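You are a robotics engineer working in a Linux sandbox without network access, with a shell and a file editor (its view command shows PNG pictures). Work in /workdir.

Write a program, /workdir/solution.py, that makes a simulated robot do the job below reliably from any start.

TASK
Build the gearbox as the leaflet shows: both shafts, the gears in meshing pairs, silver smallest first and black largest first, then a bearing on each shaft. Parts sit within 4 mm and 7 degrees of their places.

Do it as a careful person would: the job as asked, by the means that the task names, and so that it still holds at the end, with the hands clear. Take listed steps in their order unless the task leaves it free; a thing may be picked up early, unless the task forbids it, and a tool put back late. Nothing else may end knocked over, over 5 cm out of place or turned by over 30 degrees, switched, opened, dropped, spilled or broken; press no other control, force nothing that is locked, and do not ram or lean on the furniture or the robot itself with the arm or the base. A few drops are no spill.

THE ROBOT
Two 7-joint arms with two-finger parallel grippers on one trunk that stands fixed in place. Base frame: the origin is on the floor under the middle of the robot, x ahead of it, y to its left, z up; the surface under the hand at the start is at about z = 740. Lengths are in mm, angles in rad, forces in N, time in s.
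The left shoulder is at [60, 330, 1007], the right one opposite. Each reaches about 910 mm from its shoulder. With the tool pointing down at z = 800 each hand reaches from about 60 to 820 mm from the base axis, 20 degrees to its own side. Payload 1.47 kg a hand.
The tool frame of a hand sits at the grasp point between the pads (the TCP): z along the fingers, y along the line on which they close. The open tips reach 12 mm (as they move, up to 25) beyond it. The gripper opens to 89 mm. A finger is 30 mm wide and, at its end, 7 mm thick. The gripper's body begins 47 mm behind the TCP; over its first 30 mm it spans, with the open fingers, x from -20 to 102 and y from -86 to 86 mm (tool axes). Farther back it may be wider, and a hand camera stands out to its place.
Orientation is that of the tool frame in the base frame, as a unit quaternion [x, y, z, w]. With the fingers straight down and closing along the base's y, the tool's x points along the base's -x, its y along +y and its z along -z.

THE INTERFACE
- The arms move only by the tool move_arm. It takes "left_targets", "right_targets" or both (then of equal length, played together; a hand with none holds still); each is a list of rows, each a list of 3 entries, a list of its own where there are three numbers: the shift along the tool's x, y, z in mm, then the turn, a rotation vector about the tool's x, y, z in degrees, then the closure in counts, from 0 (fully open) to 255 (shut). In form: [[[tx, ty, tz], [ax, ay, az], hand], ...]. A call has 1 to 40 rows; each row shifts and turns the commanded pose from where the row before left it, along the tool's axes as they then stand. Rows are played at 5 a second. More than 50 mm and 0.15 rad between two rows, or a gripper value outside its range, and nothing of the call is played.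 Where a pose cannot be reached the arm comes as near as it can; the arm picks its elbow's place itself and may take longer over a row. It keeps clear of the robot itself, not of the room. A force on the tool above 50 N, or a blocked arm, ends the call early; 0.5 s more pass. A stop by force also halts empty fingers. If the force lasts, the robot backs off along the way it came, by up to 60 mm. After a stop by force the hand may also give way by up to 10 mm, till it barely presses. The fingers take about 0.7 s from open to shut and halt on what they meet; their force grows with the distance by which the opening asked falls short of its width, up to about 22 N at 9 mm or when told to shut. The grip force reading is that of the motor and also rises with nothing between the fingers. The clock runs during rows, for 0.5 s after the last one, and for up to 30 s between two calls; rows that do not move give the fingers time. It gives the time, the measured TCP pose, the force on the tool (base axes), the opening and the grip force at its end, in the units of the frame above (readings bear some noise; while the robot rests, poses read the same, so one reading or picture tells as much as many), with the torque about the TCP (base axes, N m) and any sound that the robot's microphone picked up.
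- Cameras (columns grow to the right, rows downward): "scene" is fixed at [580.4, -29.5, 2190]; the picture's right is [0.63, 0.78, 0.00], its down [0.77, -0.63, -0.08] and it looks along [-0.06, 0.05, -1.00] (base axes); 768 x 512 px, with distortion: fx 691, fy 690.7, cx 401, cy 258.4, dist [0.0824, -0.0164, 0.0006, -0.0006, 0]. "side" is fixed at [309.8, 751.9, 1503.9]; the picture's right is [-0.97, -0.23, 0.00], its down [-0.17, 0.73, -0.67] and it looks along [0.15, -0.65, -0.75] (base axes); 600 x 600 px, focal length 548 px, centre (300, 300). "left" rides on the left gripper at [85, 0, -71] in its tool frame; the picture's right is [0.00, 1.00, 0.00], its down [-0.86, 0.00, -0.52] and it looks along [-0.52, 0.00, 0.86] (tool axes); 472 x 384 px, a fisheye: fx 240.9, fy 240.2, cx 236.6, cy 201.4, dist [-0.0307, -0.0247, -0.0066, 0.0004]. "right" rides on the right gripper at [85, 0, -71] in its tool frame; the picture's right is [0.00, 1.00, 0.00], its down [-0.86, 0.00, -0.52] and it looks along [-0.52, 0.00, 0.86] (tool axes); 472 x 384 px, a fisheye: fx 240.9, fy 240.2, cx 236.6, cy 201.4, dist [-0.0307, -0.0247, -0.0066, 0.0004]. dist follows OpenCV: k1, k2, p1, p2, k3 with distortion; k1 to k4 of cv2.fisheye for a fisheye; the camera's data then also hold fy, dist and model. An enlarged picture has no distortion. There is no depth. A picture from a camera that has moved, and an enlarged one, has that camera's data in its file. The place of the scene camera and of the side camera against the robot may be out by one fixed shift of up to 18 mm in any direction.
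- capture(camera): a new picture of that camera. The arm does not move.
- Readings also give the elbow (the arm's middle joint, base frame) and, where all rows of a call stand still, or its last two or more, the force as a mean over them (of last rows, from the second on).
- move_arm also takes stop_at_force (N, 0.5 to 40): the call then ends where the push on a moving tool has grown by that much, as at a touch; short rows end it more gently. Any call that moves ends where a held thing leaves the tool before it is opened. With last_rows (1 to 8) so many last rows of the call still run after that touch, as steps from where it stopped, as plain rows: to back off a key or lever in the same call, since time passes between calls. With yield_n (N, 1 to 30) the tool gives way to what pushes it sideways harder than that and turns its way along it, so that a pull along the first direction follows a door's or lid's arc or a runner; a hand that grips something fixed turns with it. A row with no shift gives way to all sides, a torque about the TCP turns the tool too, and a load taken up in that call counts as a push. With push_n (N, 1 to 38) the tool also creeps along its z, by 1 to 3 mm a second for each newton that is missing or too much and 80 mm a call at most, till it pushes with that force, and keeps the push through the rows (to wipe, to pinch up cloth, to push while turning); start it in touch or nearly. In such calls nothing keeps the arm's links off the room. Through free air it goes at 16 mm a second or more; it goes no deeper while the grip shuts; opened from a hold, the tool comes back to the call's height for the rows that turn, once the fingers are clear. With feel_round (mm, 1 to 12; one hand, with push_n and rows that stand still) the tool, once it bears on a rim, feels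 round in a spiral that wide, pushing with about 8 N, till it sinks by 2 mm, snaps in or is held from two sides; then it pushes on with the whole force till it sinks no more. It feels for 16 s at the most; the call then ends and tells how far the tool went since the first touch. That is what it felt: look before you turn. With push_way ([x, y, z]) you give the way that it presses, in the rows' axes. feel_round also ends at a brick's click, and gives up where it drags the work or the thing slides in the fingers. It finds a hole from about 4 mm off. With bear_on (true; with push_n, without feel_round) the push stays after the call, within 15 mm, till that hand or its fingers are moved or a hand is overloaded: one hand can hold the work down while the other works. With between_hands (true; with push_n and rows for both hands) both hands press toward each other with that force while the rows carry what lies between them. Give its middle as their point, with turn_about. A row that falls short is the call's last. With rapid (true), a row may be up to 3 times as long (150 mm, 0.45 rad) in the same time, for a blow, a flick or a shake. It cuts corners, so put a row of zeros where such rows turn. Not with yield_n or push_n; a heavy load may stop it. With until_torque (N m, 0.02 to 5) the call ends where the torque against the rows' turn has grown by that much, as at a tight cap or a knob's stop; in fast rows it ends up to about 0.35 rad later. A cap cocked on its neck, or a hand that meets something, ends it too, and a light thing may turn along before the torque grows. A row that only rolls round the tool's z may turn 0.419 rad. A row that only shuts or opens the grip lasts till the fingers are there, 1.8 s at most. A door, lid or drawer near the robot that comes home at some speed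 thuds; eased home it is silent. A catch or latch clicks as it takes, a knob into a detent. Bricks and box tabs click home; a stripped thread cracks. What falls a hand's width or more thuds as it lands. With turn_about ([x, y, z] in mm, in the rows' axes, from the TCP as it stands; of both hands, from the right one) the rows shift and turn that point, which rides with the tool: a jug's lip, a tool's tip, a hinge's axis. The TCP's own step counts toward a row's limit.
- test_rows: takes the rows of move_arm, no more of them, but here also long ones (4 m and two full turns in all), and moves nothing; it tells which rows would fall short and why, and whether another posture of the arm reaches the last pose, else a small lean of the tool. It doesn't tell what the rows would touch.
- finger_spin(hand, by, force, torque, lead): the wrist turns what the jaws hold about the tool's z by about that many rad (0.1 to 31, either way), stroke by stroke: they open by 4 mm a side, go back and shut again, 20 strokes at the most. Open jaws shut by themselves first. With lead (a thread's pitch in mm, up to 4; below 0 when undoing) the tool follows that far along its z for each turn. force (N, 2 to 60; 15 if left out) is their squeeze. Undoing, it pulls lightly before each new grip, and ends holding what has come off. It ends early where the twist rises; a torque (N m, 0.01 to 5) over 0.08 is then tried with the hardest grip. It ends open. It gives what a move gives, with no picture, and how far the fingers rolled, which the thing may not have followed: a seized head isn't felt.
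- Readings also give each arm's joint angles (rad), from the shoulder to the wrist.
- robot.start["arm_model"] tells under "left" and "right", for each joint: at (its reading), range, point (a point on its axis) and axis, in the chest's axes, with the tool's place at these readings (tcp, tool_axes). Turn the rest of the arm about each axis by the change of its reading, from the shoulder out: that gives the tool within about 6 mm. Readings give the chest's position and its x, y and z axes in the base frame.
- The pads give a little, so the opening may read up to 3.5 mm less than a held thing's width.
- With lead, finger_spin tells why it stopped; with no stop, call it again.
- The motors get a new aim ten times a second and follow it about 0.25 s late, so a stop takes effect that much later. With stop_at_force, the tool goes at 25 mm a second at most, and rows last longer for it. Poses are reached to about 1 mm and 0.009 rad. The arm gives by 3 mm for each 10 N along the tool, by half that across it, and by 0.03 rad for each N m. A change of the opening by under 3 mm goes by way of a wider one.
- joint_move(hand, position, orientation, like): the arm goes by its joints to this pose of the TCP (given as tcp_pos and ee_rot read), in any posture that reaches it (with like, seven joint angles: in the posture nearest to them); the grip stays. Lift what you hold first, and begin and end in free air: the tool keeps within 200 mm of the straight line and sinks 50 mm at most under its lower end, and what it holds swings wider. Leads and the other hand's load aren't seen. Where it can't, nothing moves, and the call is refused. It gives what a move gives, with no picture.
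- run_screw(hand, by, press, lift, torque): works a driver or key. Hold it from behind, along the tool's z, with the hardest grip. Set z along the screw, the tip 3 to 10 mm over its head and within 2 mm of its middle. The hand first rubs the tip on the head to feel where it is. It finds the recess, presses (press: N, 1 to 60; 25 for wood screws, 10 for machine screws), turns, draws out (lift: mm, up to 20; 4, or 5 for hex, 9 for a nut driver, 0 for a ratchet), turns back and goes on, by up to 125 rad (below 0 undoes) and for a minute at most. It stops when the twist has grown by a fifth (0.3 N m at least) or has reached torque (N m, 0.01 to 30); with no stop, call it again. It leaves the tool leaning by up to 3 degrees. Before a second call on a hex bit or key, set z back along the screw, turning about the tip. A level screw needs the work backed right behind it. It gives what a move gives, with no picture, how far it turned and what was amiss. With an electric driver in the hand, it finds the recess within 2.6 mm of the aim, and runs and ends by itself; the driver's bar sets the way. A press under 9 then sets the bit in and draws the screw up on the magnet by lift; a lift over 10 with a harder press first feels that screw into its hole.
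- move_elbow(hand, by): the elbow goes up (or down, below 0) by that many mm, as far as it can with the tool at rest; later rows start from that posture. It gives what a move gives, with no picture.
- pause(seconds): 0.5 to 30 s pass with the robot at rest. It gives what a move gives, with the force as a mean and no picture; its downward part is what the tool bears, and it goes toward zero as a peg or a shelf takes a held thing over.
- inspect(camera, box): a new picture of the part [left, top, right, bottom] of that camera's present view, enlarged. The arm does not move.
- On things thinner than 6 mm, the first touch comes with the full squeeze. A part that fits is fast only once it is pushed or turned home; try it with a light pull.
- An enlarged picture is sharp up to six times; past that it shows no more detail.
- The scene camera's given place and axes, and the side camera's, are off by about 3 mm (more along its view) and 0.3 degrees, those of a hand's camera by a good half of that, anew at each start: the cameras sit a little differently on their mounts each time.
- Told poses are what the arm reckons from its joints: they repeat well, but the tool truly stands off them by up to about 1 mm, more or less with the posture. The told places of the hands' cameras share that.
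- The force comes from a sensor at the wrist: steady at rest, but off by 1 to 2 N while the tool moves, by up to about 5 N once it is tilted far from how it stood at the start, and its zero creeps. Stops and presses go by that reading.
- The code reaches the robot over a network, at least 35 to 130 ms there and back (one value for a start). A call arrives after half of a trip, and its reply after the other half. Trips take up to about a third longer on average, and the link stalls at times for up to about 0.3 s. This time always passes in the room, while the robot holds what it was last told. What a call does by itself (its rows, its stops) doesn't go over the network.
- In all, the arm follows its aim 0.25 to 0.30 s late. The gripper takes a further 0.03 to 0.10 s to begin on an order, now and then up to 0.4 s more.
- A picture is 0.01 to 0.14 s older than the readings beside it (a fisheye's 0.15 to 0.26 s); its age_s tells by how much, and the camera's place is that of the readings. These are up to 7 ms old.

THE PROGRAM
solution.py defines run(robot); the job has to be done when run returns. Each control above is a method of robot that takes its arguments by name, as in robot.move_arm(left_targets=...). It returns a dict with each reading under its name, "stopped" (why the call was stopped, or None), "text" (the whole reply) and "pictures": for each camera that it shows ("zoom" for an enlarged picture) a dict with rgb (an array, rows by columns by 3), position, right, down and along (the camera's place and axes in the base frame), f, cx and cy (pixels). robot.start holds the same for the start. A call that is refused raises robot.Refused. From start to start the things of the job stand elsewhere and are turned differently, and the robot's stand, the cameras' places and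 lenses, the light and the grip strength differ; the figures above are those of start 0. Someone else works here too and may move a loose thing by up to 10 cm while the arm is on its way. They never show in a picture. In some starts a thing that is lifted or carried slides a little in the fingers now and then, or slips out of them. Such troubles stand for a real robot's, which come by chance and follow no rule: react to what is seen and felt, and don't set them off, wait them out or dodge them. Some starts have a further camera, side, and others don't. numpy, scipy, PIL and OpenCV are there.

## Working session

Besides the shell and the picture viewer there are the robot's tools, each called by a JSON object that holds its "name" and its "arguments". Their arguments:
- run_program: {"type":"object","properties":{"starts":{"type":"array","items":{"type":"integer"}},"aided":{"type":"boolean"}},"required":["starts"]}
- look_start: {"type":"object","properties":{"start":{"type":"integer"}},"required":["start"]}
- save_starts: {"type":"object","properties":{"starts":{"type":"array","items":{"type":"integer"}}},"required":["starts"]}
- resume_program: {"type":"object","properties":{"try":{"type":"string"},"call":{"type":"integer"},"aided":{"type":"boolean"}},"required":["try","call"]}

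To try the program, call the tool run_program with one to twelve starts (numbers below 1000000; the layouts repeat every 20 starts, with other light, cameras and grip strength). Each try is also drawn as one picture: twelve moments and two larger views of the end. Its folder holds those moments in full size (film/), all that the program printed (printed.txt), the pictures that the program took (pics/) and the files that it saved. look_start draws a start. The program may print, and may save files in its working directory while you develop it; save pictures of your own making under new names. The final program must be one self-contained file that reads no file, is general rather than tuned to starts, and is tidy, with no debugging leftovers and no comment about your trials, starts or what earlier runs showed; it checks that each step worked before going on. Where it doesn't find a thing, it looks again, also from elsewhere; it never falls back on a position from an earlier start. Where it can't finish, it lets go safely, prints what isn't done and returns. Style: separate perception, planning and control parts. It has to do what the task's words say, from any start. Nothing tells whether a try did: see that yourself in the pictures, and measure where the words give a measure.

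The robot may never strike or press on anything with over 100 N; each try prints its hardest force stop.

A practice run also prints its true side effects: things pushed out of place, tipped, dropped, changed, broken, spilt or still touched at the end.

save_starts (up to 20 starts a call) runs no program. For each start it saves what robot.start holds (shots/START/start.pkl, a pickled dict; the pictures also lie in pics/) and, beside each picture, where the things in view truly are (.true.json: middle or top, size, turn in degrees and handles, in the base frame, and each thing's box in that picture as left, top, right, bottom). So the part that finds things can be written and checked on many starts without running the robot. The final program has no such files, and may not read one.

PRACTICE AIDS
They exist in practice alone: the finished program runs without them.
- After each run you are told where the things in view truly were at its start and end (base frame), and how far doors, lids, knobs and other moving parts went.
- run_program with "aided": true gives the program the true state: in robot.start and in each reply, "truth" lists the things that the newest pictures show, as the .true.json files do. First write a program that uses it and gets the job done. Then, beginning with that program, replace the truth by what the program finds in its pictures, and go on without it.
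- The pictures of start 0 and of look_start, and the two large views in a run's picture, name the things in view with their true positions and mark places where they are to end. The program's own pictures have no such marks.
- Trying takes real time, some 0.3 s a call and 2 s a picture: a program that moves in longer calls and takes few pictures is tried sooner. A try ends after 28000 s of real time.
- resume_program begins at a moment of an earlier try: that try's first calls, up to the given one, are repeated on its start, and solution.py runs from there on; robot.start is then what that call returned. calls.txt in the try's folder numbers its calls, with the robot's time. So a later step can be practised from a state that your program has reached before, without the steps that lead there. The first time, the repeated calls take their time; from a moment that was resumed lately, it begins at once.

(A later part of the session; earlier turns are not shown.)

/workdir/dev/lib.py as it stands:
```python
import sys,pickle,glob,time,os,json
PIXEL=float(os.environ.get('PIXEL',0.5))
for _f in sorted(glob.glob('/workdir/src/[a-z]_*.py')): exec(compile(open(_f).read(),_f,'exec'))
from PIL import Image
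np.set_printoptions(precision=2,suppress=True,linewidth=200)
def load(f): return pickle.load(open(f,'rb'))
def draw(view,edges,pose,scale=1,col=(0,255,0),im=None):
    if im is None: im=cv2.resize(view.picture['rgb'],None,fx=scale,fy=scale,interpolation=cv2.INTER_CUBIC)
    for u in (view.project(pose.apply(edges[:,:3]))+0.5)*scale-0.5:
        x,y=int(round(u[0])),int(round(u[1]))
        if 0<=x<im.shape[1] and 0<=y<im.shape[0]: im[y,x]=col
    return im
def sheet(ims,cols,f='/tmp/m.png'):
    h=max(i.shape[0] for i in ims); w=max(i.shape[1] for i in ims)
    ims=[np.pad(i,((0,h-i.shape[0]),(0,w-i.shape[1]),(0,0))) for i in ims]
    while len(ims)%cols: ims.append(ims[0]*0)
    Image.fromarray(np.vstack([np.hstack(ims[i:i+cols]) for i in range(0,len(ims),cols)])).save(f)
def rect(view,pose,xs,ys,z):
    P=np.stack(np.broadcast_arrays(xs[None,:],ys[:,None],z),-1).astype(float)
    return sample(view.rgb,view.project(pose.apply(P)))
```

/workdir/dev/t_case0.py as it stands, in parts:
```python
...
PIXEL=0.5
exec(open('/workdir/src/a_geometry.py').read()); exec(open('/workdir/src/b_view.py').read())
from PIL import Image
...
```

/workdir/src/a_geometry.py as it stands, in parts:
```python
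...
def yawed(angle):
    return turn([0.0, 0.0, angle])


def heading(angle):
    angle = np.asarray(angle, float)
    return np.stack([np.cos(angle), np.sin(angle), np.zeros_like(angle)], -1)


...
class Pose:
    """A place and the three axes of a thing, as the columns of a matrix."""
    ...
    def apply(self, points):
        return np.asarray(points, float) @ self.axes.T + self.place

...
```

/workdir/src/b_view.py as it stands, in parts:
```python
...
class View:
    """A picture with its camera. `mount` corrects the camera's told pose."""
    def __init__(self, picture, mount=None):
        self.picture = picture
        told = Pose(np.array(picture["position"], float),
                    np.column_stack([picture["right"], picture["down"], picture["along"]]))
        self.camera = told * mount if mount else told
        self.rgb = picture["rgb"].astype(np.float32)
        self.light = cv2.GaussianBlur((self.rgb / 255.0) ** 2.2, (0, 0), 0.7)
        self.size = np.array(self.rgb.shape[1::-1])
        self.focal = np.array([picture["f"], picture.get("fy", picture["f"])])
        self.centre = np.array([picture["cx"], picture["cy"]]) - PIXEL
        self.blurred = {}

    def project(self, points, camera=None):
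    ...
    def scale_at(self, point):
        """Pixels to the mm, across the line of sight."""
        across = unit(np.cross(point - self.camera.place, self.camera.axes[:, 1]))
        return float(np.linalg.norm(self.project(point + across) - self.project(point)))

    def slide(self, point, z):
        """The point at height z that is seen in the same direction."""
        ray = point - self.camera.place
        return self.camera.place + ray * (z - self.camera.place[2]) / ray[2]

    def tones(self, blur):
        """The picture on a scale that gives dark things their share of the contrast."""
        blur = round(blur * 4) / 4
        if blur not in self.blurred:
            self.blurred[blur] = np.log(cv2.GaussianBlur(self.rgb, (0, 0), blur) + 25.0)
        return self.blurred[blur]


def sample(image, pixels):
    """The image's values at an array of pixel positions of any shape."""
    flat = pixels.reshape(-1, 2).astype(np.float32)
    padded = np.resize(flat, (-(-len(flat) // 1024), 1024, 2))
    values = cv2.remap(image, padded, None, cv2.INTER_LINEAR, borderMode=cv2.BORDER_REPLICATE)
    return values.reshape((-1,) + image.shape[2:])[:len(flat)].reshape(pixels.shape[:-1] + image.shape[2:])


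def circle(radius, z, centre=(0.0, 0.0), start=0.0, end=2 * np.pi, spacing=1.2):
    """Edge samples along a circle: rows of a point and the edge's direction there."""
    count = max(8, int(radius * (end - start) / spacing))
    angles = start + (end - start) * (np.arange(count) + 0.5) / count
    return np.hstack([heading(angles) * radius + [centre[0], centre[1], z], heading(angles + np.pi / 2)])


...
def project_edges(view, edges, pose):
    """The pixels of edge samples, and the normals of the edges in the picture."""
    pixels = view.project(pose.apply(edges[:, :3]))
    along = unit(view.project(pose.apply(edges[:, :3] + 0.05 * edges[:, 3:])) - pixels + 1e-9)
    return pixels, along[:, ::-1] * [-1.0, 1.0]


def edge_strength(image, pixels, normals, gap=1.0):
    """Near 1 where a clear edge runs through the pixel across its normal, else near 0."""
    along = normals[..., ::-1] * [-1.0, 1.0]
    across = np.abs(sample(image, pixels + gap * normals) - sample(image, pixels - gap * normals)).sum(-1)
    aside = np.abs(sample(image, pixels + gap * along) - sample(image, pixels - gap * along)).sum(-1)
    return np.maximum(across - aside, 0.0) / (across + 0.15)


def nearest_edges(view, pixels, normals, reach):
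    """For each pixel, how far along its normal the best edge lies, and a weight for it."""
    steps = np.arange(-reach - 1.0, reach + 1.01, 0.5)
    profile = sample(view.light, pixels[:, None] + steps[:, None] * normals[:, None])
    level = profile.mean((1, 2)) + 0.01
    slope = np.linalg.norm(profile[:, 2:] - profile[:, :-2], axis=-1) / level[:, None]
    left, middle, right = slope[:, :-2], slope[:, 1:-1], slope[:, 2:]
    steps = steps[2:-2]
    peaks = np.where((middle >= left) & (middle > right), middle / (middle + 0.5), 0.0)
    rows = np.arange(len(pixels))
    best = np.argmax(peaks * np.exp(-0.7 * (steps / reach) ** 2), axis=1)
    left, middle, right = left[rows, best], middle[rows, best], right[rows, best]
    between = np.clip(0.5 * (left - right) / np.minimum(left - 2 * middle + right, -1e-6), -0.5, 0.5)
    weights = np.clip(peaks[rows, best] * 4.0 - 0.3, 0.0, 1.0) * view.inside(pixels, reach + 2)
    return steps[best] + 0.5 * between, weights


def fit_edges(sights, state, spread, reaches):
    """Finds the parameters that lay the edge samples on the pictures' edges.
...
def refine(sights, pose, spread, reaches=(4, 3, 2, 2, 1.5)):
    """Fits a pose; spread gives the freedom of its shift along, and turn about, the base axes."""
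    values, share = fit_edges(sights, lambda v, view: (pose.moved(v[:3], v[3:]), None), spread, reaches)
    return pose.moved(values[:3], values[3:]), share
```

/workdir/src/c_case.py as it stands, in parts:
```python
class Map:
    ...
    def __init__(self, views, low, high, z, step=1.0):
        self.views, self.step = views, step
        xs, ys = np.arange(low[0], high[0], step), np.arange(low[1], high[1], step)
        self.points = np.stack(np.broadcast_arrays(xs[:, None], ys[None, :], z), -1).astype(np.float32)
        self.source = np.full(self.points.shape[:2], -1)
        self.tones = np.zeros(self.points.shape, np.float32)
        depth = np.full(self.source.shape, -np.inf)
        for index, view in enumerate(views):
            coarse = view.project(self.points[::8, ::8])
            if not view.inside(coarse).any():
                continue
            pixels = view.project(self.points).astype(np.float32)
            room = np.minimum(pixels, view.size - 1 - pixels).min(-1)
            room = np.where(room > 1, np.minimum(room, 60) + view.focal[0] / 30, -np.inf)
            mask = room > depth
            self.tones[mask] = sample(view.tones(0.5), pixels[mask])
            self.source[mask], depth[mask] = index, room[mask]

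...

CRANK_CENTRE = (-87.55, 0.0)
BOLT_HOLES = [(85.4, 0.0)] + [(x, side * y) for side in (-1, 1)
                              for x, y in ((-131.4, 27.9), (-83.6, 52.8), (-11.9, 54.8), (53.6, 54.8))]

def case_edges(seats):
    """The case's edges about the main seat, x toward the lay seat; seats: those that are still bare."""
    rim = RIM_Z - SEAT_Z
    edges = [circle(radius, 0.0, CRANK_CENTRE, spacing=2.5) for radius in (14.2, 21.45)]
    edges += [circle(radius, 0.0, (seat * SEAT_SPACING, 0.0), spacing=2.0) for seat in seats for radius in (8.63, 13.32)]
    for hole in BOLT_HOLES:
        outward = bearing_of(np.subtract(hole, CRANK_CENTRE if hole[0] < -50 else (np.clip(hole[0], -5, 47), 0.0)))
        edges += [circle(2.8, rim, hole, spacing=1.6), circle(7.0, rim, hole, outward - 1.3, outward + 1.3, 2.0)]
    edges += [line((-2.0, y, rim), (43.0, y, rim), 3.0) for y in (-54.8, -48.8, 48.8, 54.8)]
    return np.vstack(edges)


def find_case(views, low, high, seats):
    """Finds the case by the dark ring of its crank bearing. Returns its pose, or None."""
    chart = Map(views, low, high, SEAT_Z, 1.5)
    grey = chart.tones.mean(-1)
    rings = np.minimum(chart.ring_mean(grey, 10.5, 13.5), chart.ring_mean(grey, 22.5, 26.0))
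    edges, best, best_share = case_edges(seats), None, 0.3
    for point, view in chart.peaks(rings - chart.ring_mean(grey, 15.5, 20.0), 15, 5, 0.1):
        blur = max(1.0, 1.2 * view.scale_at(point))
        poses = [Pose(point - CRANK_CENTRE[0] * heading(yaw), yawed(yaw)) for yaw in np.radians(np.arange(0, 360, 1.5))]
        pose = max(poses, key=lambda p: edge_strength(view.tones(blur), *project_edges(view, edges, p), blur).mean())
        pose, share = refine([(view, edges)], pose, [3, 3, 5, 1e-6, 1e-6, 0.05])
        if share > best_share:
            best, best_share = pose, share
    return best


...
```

View /workdir/start0/pics/000_scene.png

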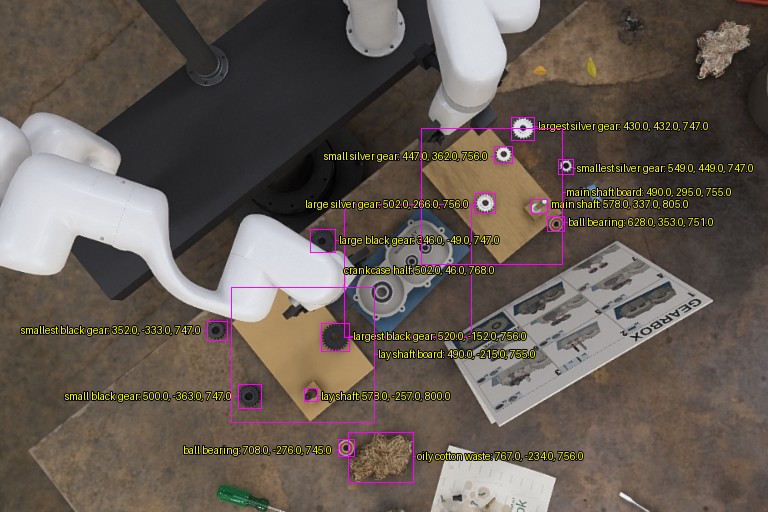

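```bash
cd /workdir; cat dev/e6.py; ls runs/009_start2 | head -80; python3 -c "
import pickle
t=pickle.load(open('runs/009_start2/truth.pkl','rb'))
for i,x in enumerate(t): print(i,x)
"; cat dev/mont.py
```

```text
def spin(g,h,p,y0,y1):
    n=int(np.ceil(abs(y1-y0)/170))
    for i in range(1,n+1): g.go(h,p,down(y0+(y1-y0)*i/n),say=False)
def run(robot):
    g=Rig(robot)
    truth=robot.start['truth']
    pickle.dump(truth,open('truth.pkl','wb'))
    park={'left':[180,640,1050],'right':[180,-640,1050]}
    for h in park: g.go(h,park[h],down(0),say=False)
    g.cap('scene','scene')
    pic=robot.start['pictures']['scene']
    X,Y=np.meshgrid(np.arange(200,761,20),np.arange(-660,561,20))
    uv=project(pic,np.stack([X.ravel(),Y.ravel(),0*X.ravel()+755],1))
    uv=uv[(uv[:,0]>0)&(uv[:,0]<768)&(uv[:,1]>0)&(uv[:,1]<512)]
    k=0
    while len(uv):
        best=None
        for x in range(0,768-256+1,8):
            for y in range(0,512-171+1,8):
                m=(uv[:,0]>=x)&(uv[:,0]<=x+256)&(uv[:,1]>=y)&(uv[:,1]<=y+176)
                if m[0] and (best is None or m.sum()>best[0]): best=(m.sum(),x,y,m)
        if best is None: uv=uv[1:]; continue
        if best[0]>25: g.zoom('scene',[best[1],best[2],best[1]+256,best[2]+171],f'tile{k}'); k+=1
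        uv=uv[~best[3]]
    case=[t for t in truth if 'crankcase' in t['name']][0]
    c=np.array(case['centre'])
    rng=np.random.default_rng(int(c[0]))
    for h in park:
        p=[c[0],c[1],930]
        g.go(h,[p[0],p[1],1000],down(0),say=False)
        for y in (0,90,180):
            g.go(h,p,down(y),say=False); g.raw(h,[[[0,0,0],[0,0,0],0]])
            g.cap(h,f'cal_{h}_{y}')
        g.go(h,p,down(10),say=False)
        for i,t in enumerate(truth):
            if not any(w in t['name'] for w in('gear','bearing','shaft')) or 'board' in t['name'] or 'leaflet' in t['name']: continue
            P=np.array(t['centre'])
            if (P[1]>c[1])!=(h=='left'): continue
            R=down(rng.uniform(0,25) if P[0]>c[0]+50 else rng.uniform(0,120))
            sh='shaft' in t['name']
            q=P+rng.uniform(-4,4,3)
            g.go(h,[q[0],q[1],925 if sh else 905],R,grip=0,say=False)
            g.cap(h,f'p{i}_wide')
            zoomat(g,h,q,60 if sh else 45,f'p{i}_hover')
        g.go(h,park[h],down(0),say=False)
cal_left_0.pkl
cal_left_0.png
cal_left_180.pkl
cal_left_180.png
cal_left_90.pkl
cal_left_90.png
cal_right_0.pkl
cal_right_0.png
cal_right_180.pkl
cal_right_180.png
cal_right_90.pkl
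cal_right_90.png
calls.txt
film
film.png
p10_hover.pkl
p10_hover.png
p10_wide.pkl
p10_wide.png
p11_hover.pkl
p11_hover.png
p11_wide.pkl
p11_wide.png
p12_hover.pkl
p12_hover.png
p12_wide.pkl
p12_wide.png
p1_hover.pkl
p1_hover.png
p1_wide.pkl
p1_wide.png
p2_hover.pkl
p2_hover.png
p2_wide.pkl
p2_wide.png
p3_hover.pkl
p3_hover.png
p3_wide.pkl
p3_wide.png
p4_hover.pkl
p4_hover.png
p4_wide.pkl
p4_wide.png
p5_hover.pkl
p5_hover.png
p5_wide.pkl
p5_wide.png
p6_hover.pkl
p6_hover.png
p6_wide.pkl
p6_wide.png
p7_hover.pkl
p7_hover.png
p7_wide.pkl
p7_wide.png
p8_hover.pkl
p8_hover.png
p8_wide.pkl
p8_wide.png
p9_hover.pkl
p9_hover.png
p9_wide.pkl
p9_wide.png
pics
printed.txt
scene.pkl
scene.png
solution.py
tile0.pkl
tile0.png
tile1.pkl
tile1.png
tile2.pkl
tile2.png
tile3.pkl
tile3.png
tile4.pkl
tile4.png
tile5.pkl
tile5.png
0 {'name': 'crankcase half', 'centre': [391.0, -1.0, 768.0], 'size': [256.0, 140.0, 56.0], 'yaw': 99.0, 'tilt': 0, 'foot_top_z': [740.0, 796.0]}
1 {'name': 'main shaft', 'centre': [528.0, 287.0, 805.0], 'size': [20.0, 20.0, 108.0], 'yaw': -90.0, 'tilt': 0, 'foot_top_z': [751.0, 859.0]}
2 {'name': 'smallest silver gear', 'centre': [310.0, 339.0, 751.0], 'size': [29.0, 30.0, 14.0], 'yaw': 148.0, 'tilt': 32, 'foot_top_z': [734.0, 768.0]}
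3 {'name': 'small silver gear', 'centre': [415.0, 176.0, 756.0], 'size': [36.0, 36.0, 14.0], 'yaw': 86.0, 'tilt': 0, 'foot_top_z': [749.0, 763.0]}
4 {'name': 'large silver gear', 'centre': [311.0, 236.0, 756.0], 'size': [41.0, 42.0, 14.0], 'yaw': -161.0, 'tilt': 0, 'foot_top_z': [749.0, 763.0]}
5 {'name': 'largest silver gear', 'centre': [486.0, 391.0, 747.0], 'size': [48.0, 47.0, 14.0], 'yaw': 30.0, 'tilt': 0, 'foot_top_z': [740.0, 754.0]}
6 {'name': 'ball bearing', 'centre': [625.0, 370.0, 745.0], 'size': [32.0, 32.0, 10.0], 'yaw': 130.0, 'tilt': 0, 'foot_top_z': [740.0, 750.0]}
7 {'name': 'lay shaft', 'centre': [540.0, -292.0, 800.0], 'size': [20.0, 20.0, 98.0], 'yaw': -89.0, 'tilt': 0, 'foot_top_z': [751.0, 849.0]}
8 {'name': 'largest black gear', 'centre': [370.0, -427.0, 747.0], 'size': [57.0, 58.0, 14.0], 'yaw': -155.0, 'tilt': 0, 'foot_top_z': [740.0, 754.0]}
9 {'name': 'large black gear', 'centre': [475.0, -286.0, 756.0], 'size': [52.0, 52.0, 14.0], 'yaw': 117.0, 'tilt': 0, 'foot_top_z': [749.0, 763.0]}
10 {'name': 'small black gear', 'centre': [476.0, -395.0, 747.0], 'size': [45.0, 46.0, 14.0], 'yaw': -103.0, 'tilt': 0, 'foot_top_z': [740.0, 754.0]}
11 {'name': 'smallest black gear', 'centre': [312.0, -238.0, 752.0], 'size': [40.0, 39.0, 14.0], 'yaw': 22.0, 'tilt': 25, 'foot_top_z': [736.0, 769.0]}
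12 {'name': 'ball bearing', 'centre': [529.0, 35.0, 745.0], 'size': [32.0, 32.0, 10.0], 'yaw': 61.0, 'tilt': 0, 'foot_top_z': [740.0, 750.0]}
13 {'name': 'main shaft board', 'centre': [440.0, 245.0, 755.0], 'size': [170.0, 260.0, 31.0], 'yaw': -90.0, 'tilt': 0, 'foot_top_z': [740.0, 771.0]}
14 {'name': 'pebble', 'centre': [562.0, 397.0, 742.0], 'size': [16.0, 13.0, 8.0], 'yaw': -40.0, 'tilt': 25, 'foot_top_z': [734.0, 749.0]}
15 {'name': 'sweet wrapper', 'centre': [583.0, 409.0, 740.0], 'corners': [[605.0, 412.0, 740.0], [567.0, 424.0, 740.0], [561.0, 406.0, 740.0], [599.0, 395.0, 740.0]], 'top_z': 740.0, 'own_corners': [[561.0, 406.0, 740.0], [599.0, 395.0, 740.0], [605.0, 412.0, 740.0], [567.0, 424.0, 740.0]], 'lies_open': 1.0}
import sys
from PIL import Image, ImageDraw
out=sys.argv[1]; cols=int(sys.argv[2]); fs=sys.argv[3:]
import os
S=float(os.environ.get('S',1))
ims=[Image.open(f).convert('RGB') for f in fs]
ims=[i.resize((int(i.width*S),int(i.height*S)),Image.LANCZOS) if S!=1 else i for i in ims]
w=max(i.width for i in ims); h=max(i.height for i in ims)
M=Image.new('RGB',(w*cols,h*((len(ims)+cols-1)//cols)))
for k,i in enumerate(ims):
    M.paste(i,(w*(k%cols),h*(k//cols)))
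    ImageDraw.Draw(M).text((w*(k%cols)+3,h*(k//cols)+3),'/'.join(fs[k].split('/')[-1:]),fill=(255,255,0))
M.save(out)
```

```bash
cd /workdir; S=1 python3 dev/mont.py /tmp/m.png 4 $(ls runs/009_start2/p*_hover.png | sort -V | head -12)
```

```text
(no output)
```

View /tmp/m.png

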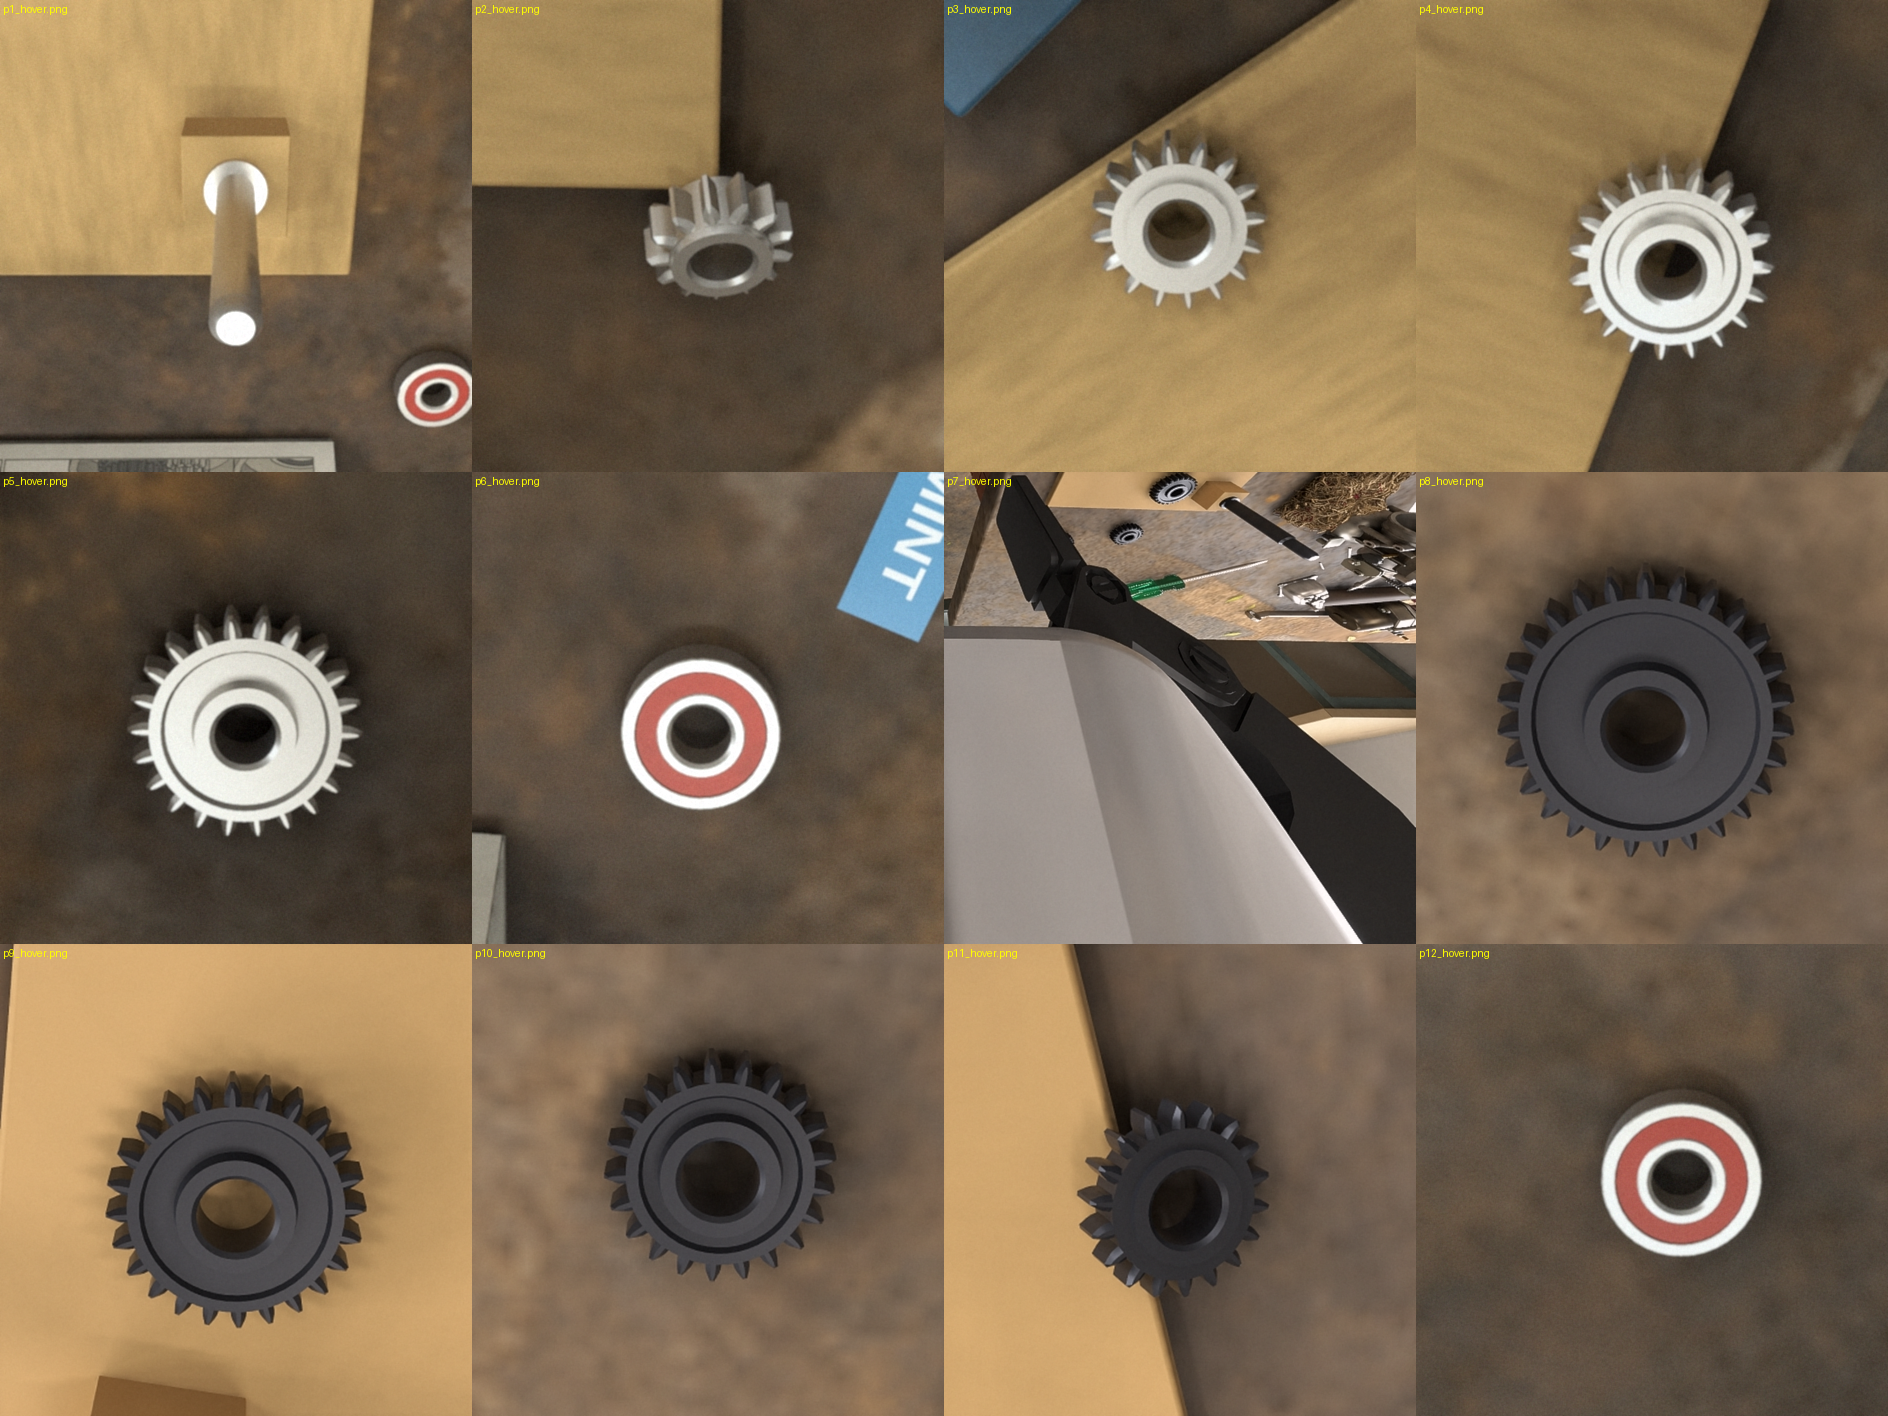

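View /workdir/runs/009_start2/scene.png

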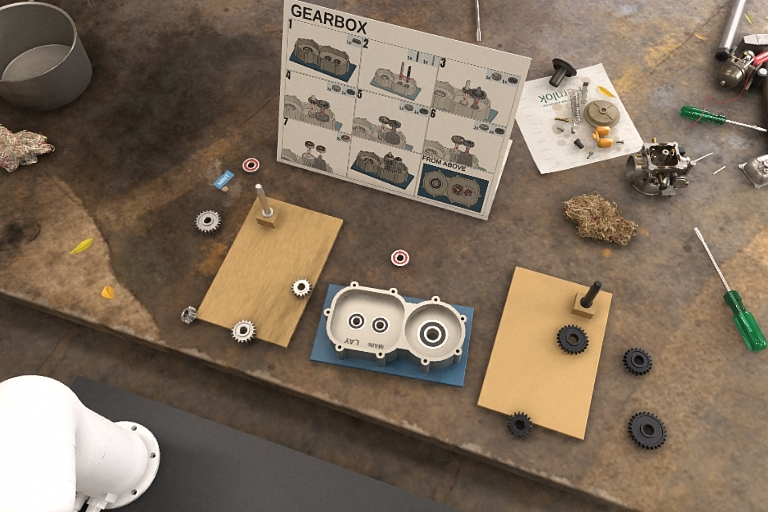

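```bash
cd /workdir; python3 - <<'E'
import re
p='src/b_view.py'; s=open(p).read()
s=s.replace('- PIXEL','- 0.5')
s=s.replace('''        self.blurred = {}
''','''        self.fields = {}
''')
a=s.index('    def tones(self, blur)'); b=s.index('def sample(')
s=s[:a]+'''    def edge_field(self, blur):
        blur = max(0.75, round(blur * 4) / 4)
        if blur not in self.fields:
            self.fields[blur] = edge_field(self.tones, blur)
        return self.fields[blur]


def gradients(tones, blur):
    smooth = cv2.GaussianBlur(tones, (0, 0), blur)
    return [cv2.Sobel(smooth, cv2.CV_32F, dx, 1 - dx, scale=blur / 8) for dx in (1, 0)]


def edge_field(tones, blur):
    """Twice the direction of the gradient, as a complex number: of length 1 on a clear edge, else near 0."""
    right, down = gradients(tones, blur)
    energy = (right ** 2 + down ** 2).sum(-1)
    return ((right + 1j * down) ** 2).sum(-1) / (energy + 4.0 * np.median(energy[::4, ::4]) + 3e-4)


'''+s[b:]
s=s.replace('''        self.light =''','''        self.tones = np.log(self.rgb + 25.0)
        self.light =''')
a=s.index('def edge_strength('); b=s.index('def nearest_edges(')
s=s[:a]+'''def match_edges(view, edges, poses, blur, span=0.0):
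    """Slides the edge samples, at each pose, up to span mm about in the picture.

    Returns for each pose how well they then lie on the picture's edges (1 at best), and the shifted pose.
    """
    scale = view.scale_at(poses[0].place)
    field = np.pad(view.edge_field(blur * scale), 1)
    stride = max(1, int(1.3 * blur * scale))
    steps = stride * np.arange(-round(span * scale / stride), round(span * scale / stride) + 1)
    shifts = np.stack(np.meshgrid(steps, steps), -1).reshape(-1, 2)
    results = []
    for pose in poses:
        pixels, normals = project_edges(view, edges, pose)
        cells = np.clip(np.rint(pixels).astype(int) + 1 + shifts[:, None], 0, view.size + 1)
        scores = (field[cells[..., 1], cells[..., 0]] @ (normals @ [1, -1j]) ** 2).real / len(edges)
        results.append((float(scores.max()), shifts[scores.argmax()], pose))
    across = np.linalg.pinv((view.project(poses[0].place + np.eye(3)) - view.project(poses[0].place)).T)
    return [(score, Pose(pose.place + across @ shift, pose.axes)) for score, shift, pose in results]


def best_of(results):
    return max(results, key=lambda result: result[0])


'''+s[b:]
open(p,'w').write(s)
p='src/c_case.py'; s=open(p).read()
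s=s.replace('sample(view.tones(0.5), pixels[mask])','sample(view.tones, pixels[mask])')
a=s.index('        blur = max(1.0, 1.2'); b=s.index('        pose, share = refine([(view, edges)], pose, [3, 3, 5')
s=s[:a]+'''        poses = [Pose(point - CRANK_CENTRE[0] * heading(yaw), yawed(yaw)) for yaw in np.radians(np.arange(0, 360, 1.5))]
        pose = best_of(match_edges(view, edges, poses, 1.2))[1]
'''+s[b:]
s=s.replace('CRANK_CENTRE = (-87.55, 0.0)','CRANK_CENTRE = (-87.6, 0.0)').replace('(85.4, 0.0)','(85.6, 0.0)').replace('((-131.4, 27.9), (-83.6, 52.8), (-11.9, 54.8), (53.6, 54.8))','((-131.5, 27.95), (-83.65, 52.85), (-11.95, 54.8), (53.75, 54.8))')
open(p,'w').write(s)
E
cat dev/t_case2.py; python3 dev/t_case2.py 2>&1 | tail -30
```

```text
exec(open('/workdir/dev/lib.py').read())
cal={}; VP=[]
for s in (2,6,8,11,14,19):
    run=f'/workdir/runs/009_start{s}/'
    T=[t for t in load(run+'truth.pkl') if 'crank' in t['name']][0]
    for h in('left','right'):
        vs=[View(load(run+f'cal_{h}_{y}.pkl')) for y in (0,90,180)]
        m,c=calibrate(vs,np.array(T['centre'][:2]),(0,1)); cal[s,h]=(m.place,m.axes); out=[]
        for v in vs:
            v=View(v.picture,m); p,sh2=refine([(v,case_edges((0,1)))],c,[3,3,3,.01,.01,.02]); VP.append((v,p))
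            out.append(p.place-c.place)
        print(s,h[0],m.place,np.degrees(Rotation.from_matrix(m.axes).as_rotvec()),c.apply([-22.3,0,0])[:2]-T['centre'][:2],'%.2f'%sh2,np.ravel(out))
pickle.dump(cal,open('/workdir/dev/cal.pkl','wb'))
P={id(v):p for v,p in VP}
for x,y,z,r in [(0,0,0,13.32),(0,0,0,8.63),(40,0,0,13.32),(-87.55,0,0,21.45),(-87.55,0,0,14.2)]+[(x,y,20,3.0) for x,y in BOLT_HOLES]:
    e=circle(1,0,spacing=0.3)
    def st(q,view): return P[id(view)]*Pose(np.array([x+q[0],y+q[1],z+q[2]]),np.eye(3)*(r+q[3])),None
    q,sh=fit_edges([(v,e) for v,p in VP],st,[2,2,2,1],(2,1.5,1.5)); print(np.array([x,y,z,r])+q,round(sh,2))
for y in (-54.9, -48.7, 48.7, 54.9):
    e=line((-2.0, y, 20), (43.0, y, 20), 3.0)
    def st(q,view): return P[id(view)]*Pose(np.array([0,q[0],0])),None
    q,sh=fit_edges([(v,e) for v,p in VP],st,[2],(2,1.5,1.5)); print(y+q,round(sh,2))
2 l [-0.21  1.17  0.07] [-0.02  0.02  0.01] [ 0.12 -0.02] 0.98 [-0.11  0.04  0.14  0.05  0.07 -0.02 -0.02 -0.11 -0.04]
2 r [0.63 0.45 3.18] [0.02 0.   0.  ] [-0.22  0.86] 1.00 [-0.04  0.    0.06 -0.07 -0.03 -0.07  0.05  0.06  0.02]
6 l [-0.65  0.73  0.88] [-0.01  0.02  0.01] [-0.75  0.32] 1.00 [ 0.04  0.08 -0.03 -0.01  0.03 -0.32  0.08  0.05  0.28]
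6 r [ 2.53 -0.23 -0.37] [0.   0.06 0.04] [-0.78  0.95] 0.99 [-0.01  0.03  0.01  0.   -0.02  0.02  0.03  0.02 -0.02]
8 l [ 1.52 -2.13 -1.53] [ 0.02 -0.03 -0.03] [-0.22 -0.11] 0.99 [-0.05  0.06 -0.03  0.08  0.06 -0.1   0.05 -0.08  0.25]
8 r [1.6  0.33 0.64] [-0.    0.01  0.01] [-0.18 -0.05] 0.96 [ 0.03  0.1   0.02  0.03 -0.05 -0.19  0.03  0.01  0.2 ]
11 l [2.82 0.56 0.58] [0.   0.05 0.04] [-0.37  2.24] 1.00 [ 0.09 -0.07 -0.02 -0.07  0.07 -0.18  0.04 -0.03  0.07]
11 r [0.77 0.25 1.31] [ 0.05 -0.01 -0.01] [-0.52  0.48] 0.98 [-0.06 -0.    0.14  0.04  0.04 -0.2   0.04  0.03 -0.11]
14 l [ 0.98  1.13 -0.93] [-0.06  0.02  0.01] [-0.91 -0.6 ] 1.00 [ 0.04 -0.03  0.18 -0.22 -0.05  0.1   0.01  0.05 -0.17]
14 r [-0.64  0.21  0.19] [-0.05  0.01  0.  ] [-0.72  0.24] 0.96 [-0.01  0.02  0.09  0.01 -0.02 -0.04 -0.01 -0.    0.03]
19 l [ 0.84 -0.91  0.41] [0.01 0.02 0.02] [0.43 0.14] 0.99 [ 0.03 -0.11 -0.02 -0.09  0.04  0.11  0.06  0.04 -0.11]
19 r [ 1.27 -1.53 -0.69] [0.06 0.01 0.01] [0.32 0.48] 0.99 [-0.12  0.01  0.36 -0.    0.04 -0.22  0.02  0.06 -0.26]
[ 0.12  0.02  0.23 13.1 ] 1.0
[0.14 0.03 0.15 8.98] 1.0
[39.99  0.02  0.31 13.12] 1.0
[-87.69  -0.01   0.1   21.47] 1.0
[-87.7    0.02   0.17  14.21] 0.98
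[85.72 -0.02 19.94  2.78] 1.0
[-131.6   -27.99   19.79    2.77] 1.0
[-83.73 -52.91  19.87   2.79] 1.0
[-11.92 -54.88  19.86   2.83] 1.0
[ 53.84 -54.84  19.95   2.8 ] 1.0
[-131.62   27.96   19.74    2.75] 1.0
[-83.71  52.85  19.78   2.74] 1.0
[-11.93  54.86  19.82   2.8 ] 1.0
[53.82 54.83 19.95  2.79] 1.0
[-54.87] 1.0
[-48.91] 0.86
[48.83] 0.94
[54.84] 1.0
```

```bash
cd /workdir; sed -i 's/for radius in (8.63, 13.32)/for radius in (8.8, 13.15)/' src/c_case.py
cat >> dev/lib.py <<'E'
CAL=load('/workdir/dev/cal.pkl')
def hview(s,name):
    p=load(f'/workdir/runs/009_start{s}/{name}.pkl')
    d=[np.linalg.norm(np.array(p['position'])-p['last'][h+'_tcp_pos']) for h in('left','right')]
    h=('left','right')[int(np.argmin(d))]
    return View(p,Pose(*CAL[s,h]))
def hovers(word):
    for s in (2,6,8,11,14,19):
        for i,t in enumerate(load(f'/workdir/runs/009_start{s}/truth.pkl')):
            if word in t['name'] and 'board' not in t['name'] and 'leaflet' not in t['name'] and os.path.exists(f'/workdir/runs/009_start{s}/p{i}_hover.pkl'): yield s,i,t
E
cat > dev/t_prof.py <<'E'
exec(open('/workdir/dev/lib.py').read())
ims=[]
for word,rs,h in (('ball bearing',[(9.2,5),(13.8,5)],5),('smallest silver',[(7,7),(10,7)],7),('largest silver',[(7,7),(19.5,5)],7),('small black',[(8.5,7),(18.5,5)],7)):
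    n=0
    for s,i,t in hovers(word):
        if t['tilt']>1: continue
        v=hview(s,f'p{i}_hover')
        e=np.vstack([circle(r,z,spacing=.6) for r,z in rs])
        p=best_of(match_edges(v,e,[Pose(np.array(t['centre']))],0.3,4))[1]
        p=Pose(v.slide(p.place,t['centre'][2]))
        p,sh=refine([(v,e)],p,[2,2,1e-4,1e-6,1e-6,1e-6])
        # polar unwrap at top plane
        a=np.linspace(0,2*np.pi,360); r=np.arange(4,26,0.1)
        P=heading(a)[None]*r[:,None,None]+[0,0,h if 'bear' in word or 'smallest' in word else 5]
        ims.append(sample(v.rgb,v.project(p.apply(P))).astype(np.uint8)); n+=1
        out=[]
        for r0,z in ([(6.0,4.2),(6.8,5),(7.3,5),(9.2,5),(13.8,5),(15.5,5),(16,4.5)] if 'bear' in word else [(rs[0][0]-1,6),rs[0],(10 if 'silver' in word else 12,7),rs[1],(rs[1][0]-2.5,5)]):
            def st(q,view): return p*Pose(np.array([0,0,z]),np.eye(3)*(r0+q[0])),None
            q,sh2=fit_edges([(v,circle(1,0,spacing=0.05))],st,[1],(2,1.5,1.5)); out.append('%.2f(%.1f)'%(r0+q[0],sh2))
        if n<6: print(s,i,word,p.place-t['centre'],*out)
        if n==5: break
sheet(ims,5)
E
python3 dev/t_prof.py
```

```text
2 6 ball bearing [2.01 0.12 0.  ] 5.79(0.4) 6.50(0.4) 7.32(0.3) 9.15(0.4) 13.81(0.2) 15.39(0.4) 16.03(0.4)
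2 12 ball bearing [0.08 0.06 0.  ] 5.75(0.4) 6.48(0.4) 7.38(0.3) 9.16(0.3) 13.90(0.3) 15.28(0.3) 16.09(0.4)
6 12 ball bearing [0.16 0.44 0.  ] 5.73(0.3) 6.44(0.4) 7.25(0.2) 9.10(0.4) 13.80(0.2) 15.25(0.3) 16.00(0.4)
11 12 ball bearing [ 0.57  0.78 -0.  ] 5.76(0.4) 6.91(0.4) 7.01(0.4) 9.18(0.3) 13.73(0.4) 15.38(0.4) 15.77(0.4)
14 6 ball bearing [1.26 0.21 0.  ] 5.76(0.3) 6.84(0.3) 7.34(0.3) 9.17(0.3) 13.85(0.3) 15.27(0.3) 16.01(0.4)
6 2 smallest silver [-0.28  0.13  0.  ] 6.23(0.9) 7.13(0.8) 10.22(0.4) 10.22(0.4) 7.51(0.1)
8 2 smallest silver [-1.   -0.81  0.  ] 6.22(0.9) 7.19(1.0) 10.09(0.8) 10.09(0.8) 7.67(0.1)
11 2 smallest silver [-2.19 -0.93  0.  ] 6.22(0.9) 7.16(0.8) 10.17(0.5) 10.17(0.5) 7.55(0.1)
19 2 smallest silver [-0.04 -0.19  0.  ] 6.21(0.9) 7.18(0.8) 10.17(0.5) 10.17(0.5) 7.38(0.1)
2 5 largest silver [ 0.81  1.39 -0.  ] 6.21(0.6) 7.23(0.9) 10.26(0.5) 19.48(0.9) 17.07(1.0)
6 5 largest silver [-0.89 -0.75 -0.  ] 6.20(0.8) 7.20(0.8) 10.20(0.4) 19.43(0.8) 17.01(1.0)
8 5 largest silver [-0.05 -0.22 -0.  ] 6.20(0.8) 7.18(1.0) 10.27(0.5) 19.48(0.9) 17.00(1.0)
11 5 largest silver [-3.65 -0.01 -0.  ] 6.21(1.0) 7.24(0.9) 10.22(0.5) 19.48(0.8) 17.06(1.0)
14 5 largest silver [ 0.13 -0.5  -0.  ] 6.20(0.7) 7.21(1.0) 10.22(0.5) 19.44(0.9) 17.03(1.0)
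2 10 small black [ 0.39  1.33 -0.  ] 7.71(0.8) 8.70(0.8) 11.72(0.8) 18.46(0.8) 16.05(1.0)
6 10 small black [-0.66  0.94 -0.  ] 7.67(1.0) 8.69(1.0) 11.72(0.6) 18.42(0.8) 16.01(1.0)
8 10 small black [-0.35 -0.94 -0.  ] 7.70(1.0) 8.70(1.0) 11.73(0.7) 18.45(0.8) 16.03(1.0)
11 10 small black [ 1.08  1.35 -0.  ] 7.69(1.0) 8.71(0.9) 11.72(0.8) 18.48(0.8) 16.04(1.0)
14 10 small black [-0.32  0.89 -0.  ] 7.69(0.9) 8.72(1.0) 11.72(0.6) 18.44(0.9) 16.05(1.0)
```

View /tmp/m.png

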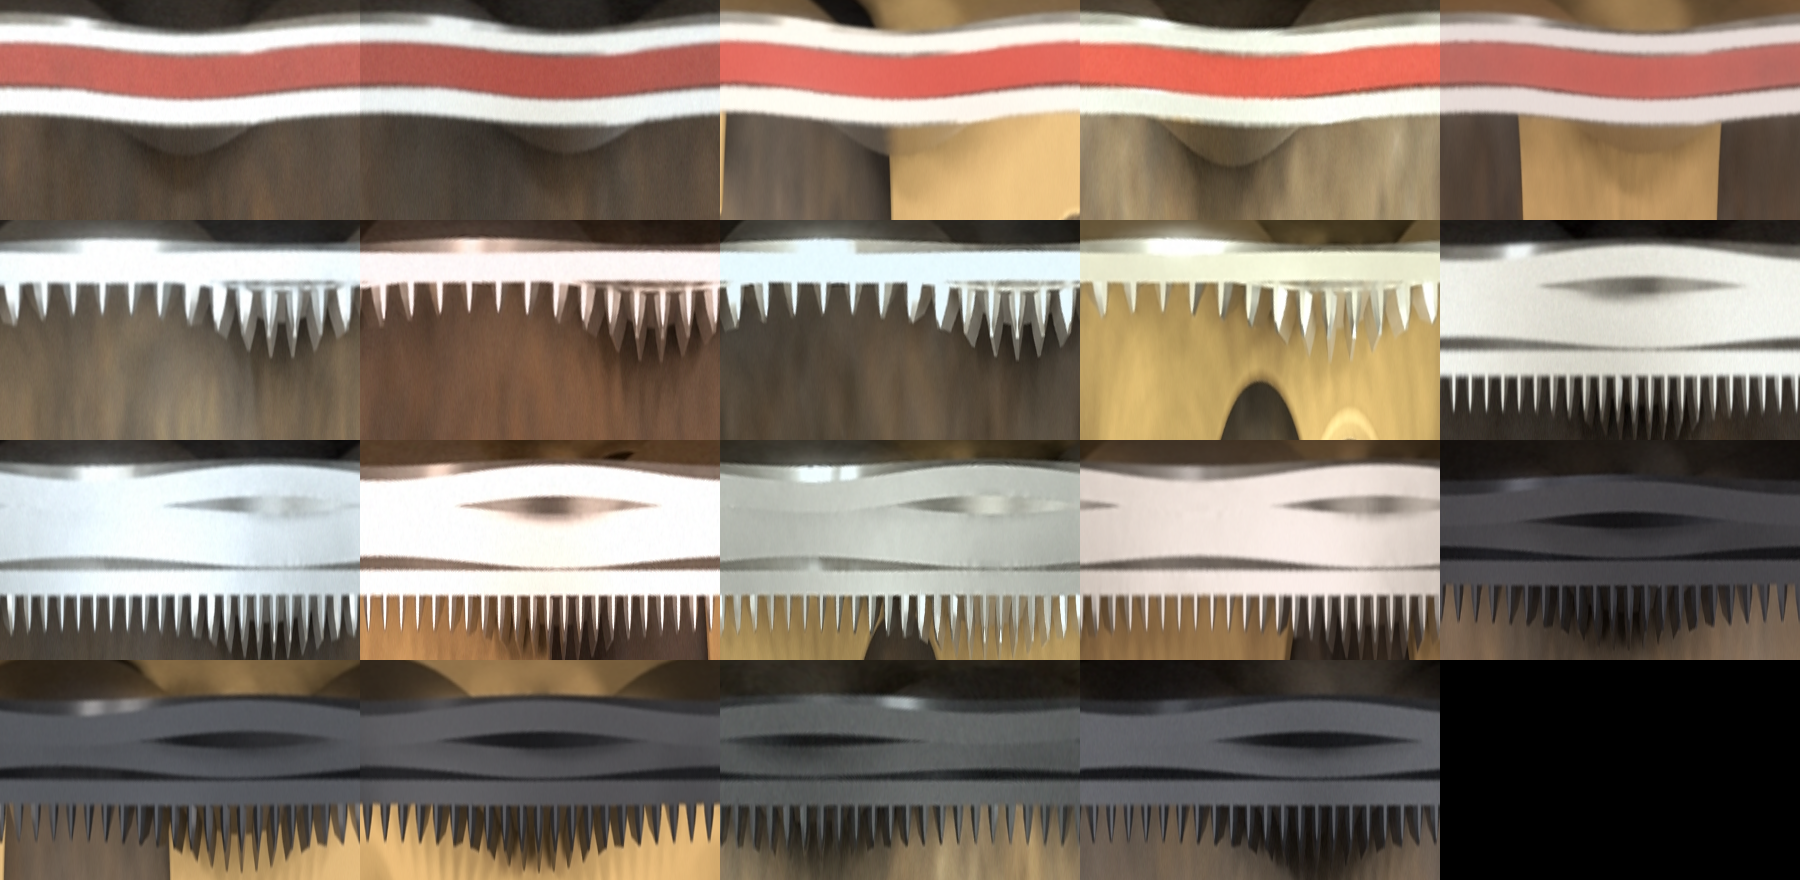

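```bash
cd /workdir; sed -i "s/('ball bearing',\[(9.2,5),(13.8,5)\],5),.*):\$/('ball bearing',[(8.8,5),(13.2,5),(15.8,5)],5),):/; s/\[(6.0,4.2),(6.8,5),(7.3,5),(9.2,5),(13.8,5),(15.5,5),(16,4.5)\]/[(6.2,4.5),(6.6,5),(8.8,5),(13.2,5),(15.8,5)]/" dev/t_prof.py; python3 dev/t_prof.py; python3 -c "
from PIL import Image
i=Image.open('/tmp/m.png'); i.resize((i.width,i.height*2),Image.BICUBIC).save('/tmp/m.png')"
```

```text
2 6 ball bearing [ 1.46 -0.03 -0.  ] 6.09(0.6) 6.95(0.9) 8.67(1.0) 13.41(1.0) 15.77(1.0)
2 12 ball bearing [-0.46 -0.27 -0.  ] 6.13(0.6) 6.95(0.9) 8.66(0.9) 13.38(1.0) 15.76(0.9)
6 12 ball bearing [-0.47  0.32 -0.  ] 6.07(0.6) 6.86(0.7) 8.66(0.9) 13.29(1.0) 15.70(0.9)
11 12 ball bearing [0.04 0.6  0.  ] 6.14(0.7) 6.93(0.7) 8.68(1.0) 13.34(1.0) 15.78(1.0)
14 6 ball bearing [ 0.71 -0.22 -0.  ] 6.11(0.8) 6.95(1.0) 8.62(1.0) 13.38(1.0) 15.72(0.9)
```

View /tmp/m.png

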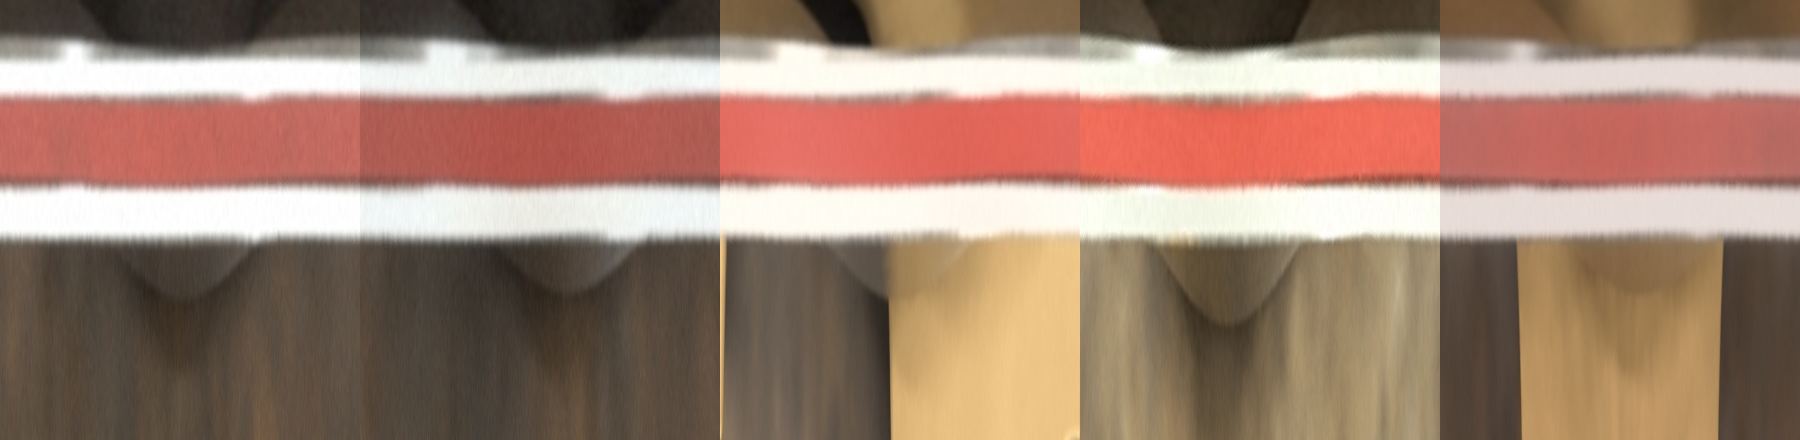

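```bash
cd /workdir; ls runs/006_start0/*.png runs/008_start0/*.png; S=1 python3 dev/mont.py /tmp/m.png 4 runs/009_start8/p7_hover.png runs/009_start11/p7_hover.png runs/006_start0/shaft_held_z.png runs/006_start0/shaft_over.png runs/006_start0/s1_held.png runs/006_start0/s1_over.png runs/006_start0/s1_in.png runs/008_start0/s3_held.png
```

```text
runs/006_start0/film.png
runs/006_start0/s1_down.png
runs/006_start0/s1_down_side.png
runs/006_start0/s1_held.png
runs/006_start0/s1_in.png
runs/006_start0/s1_over.png
runs/006_start0/s1_over_z.png
runs/006_start0/s1_side.png
runs/006_start0/shaft_held.png
runs/006_start0/shaft_held_z.png
runs/006_start0/shaft_in.png
runs/006_start0/shaft_over.png
runs/006_start0/shaft_over_z.png
runs/008_start0/film.png
runs/008_start0/lay_side.png
runs/008_start0/main_foot.png
runs/008_start0/main_side.png
runs/008_start0/s1_held.png
runs/008_start0/s1_side.png
runs/008_start0/s3_below.png
runs/008_start0/s3_held.png
runs/008_start0/s3_side.png
```

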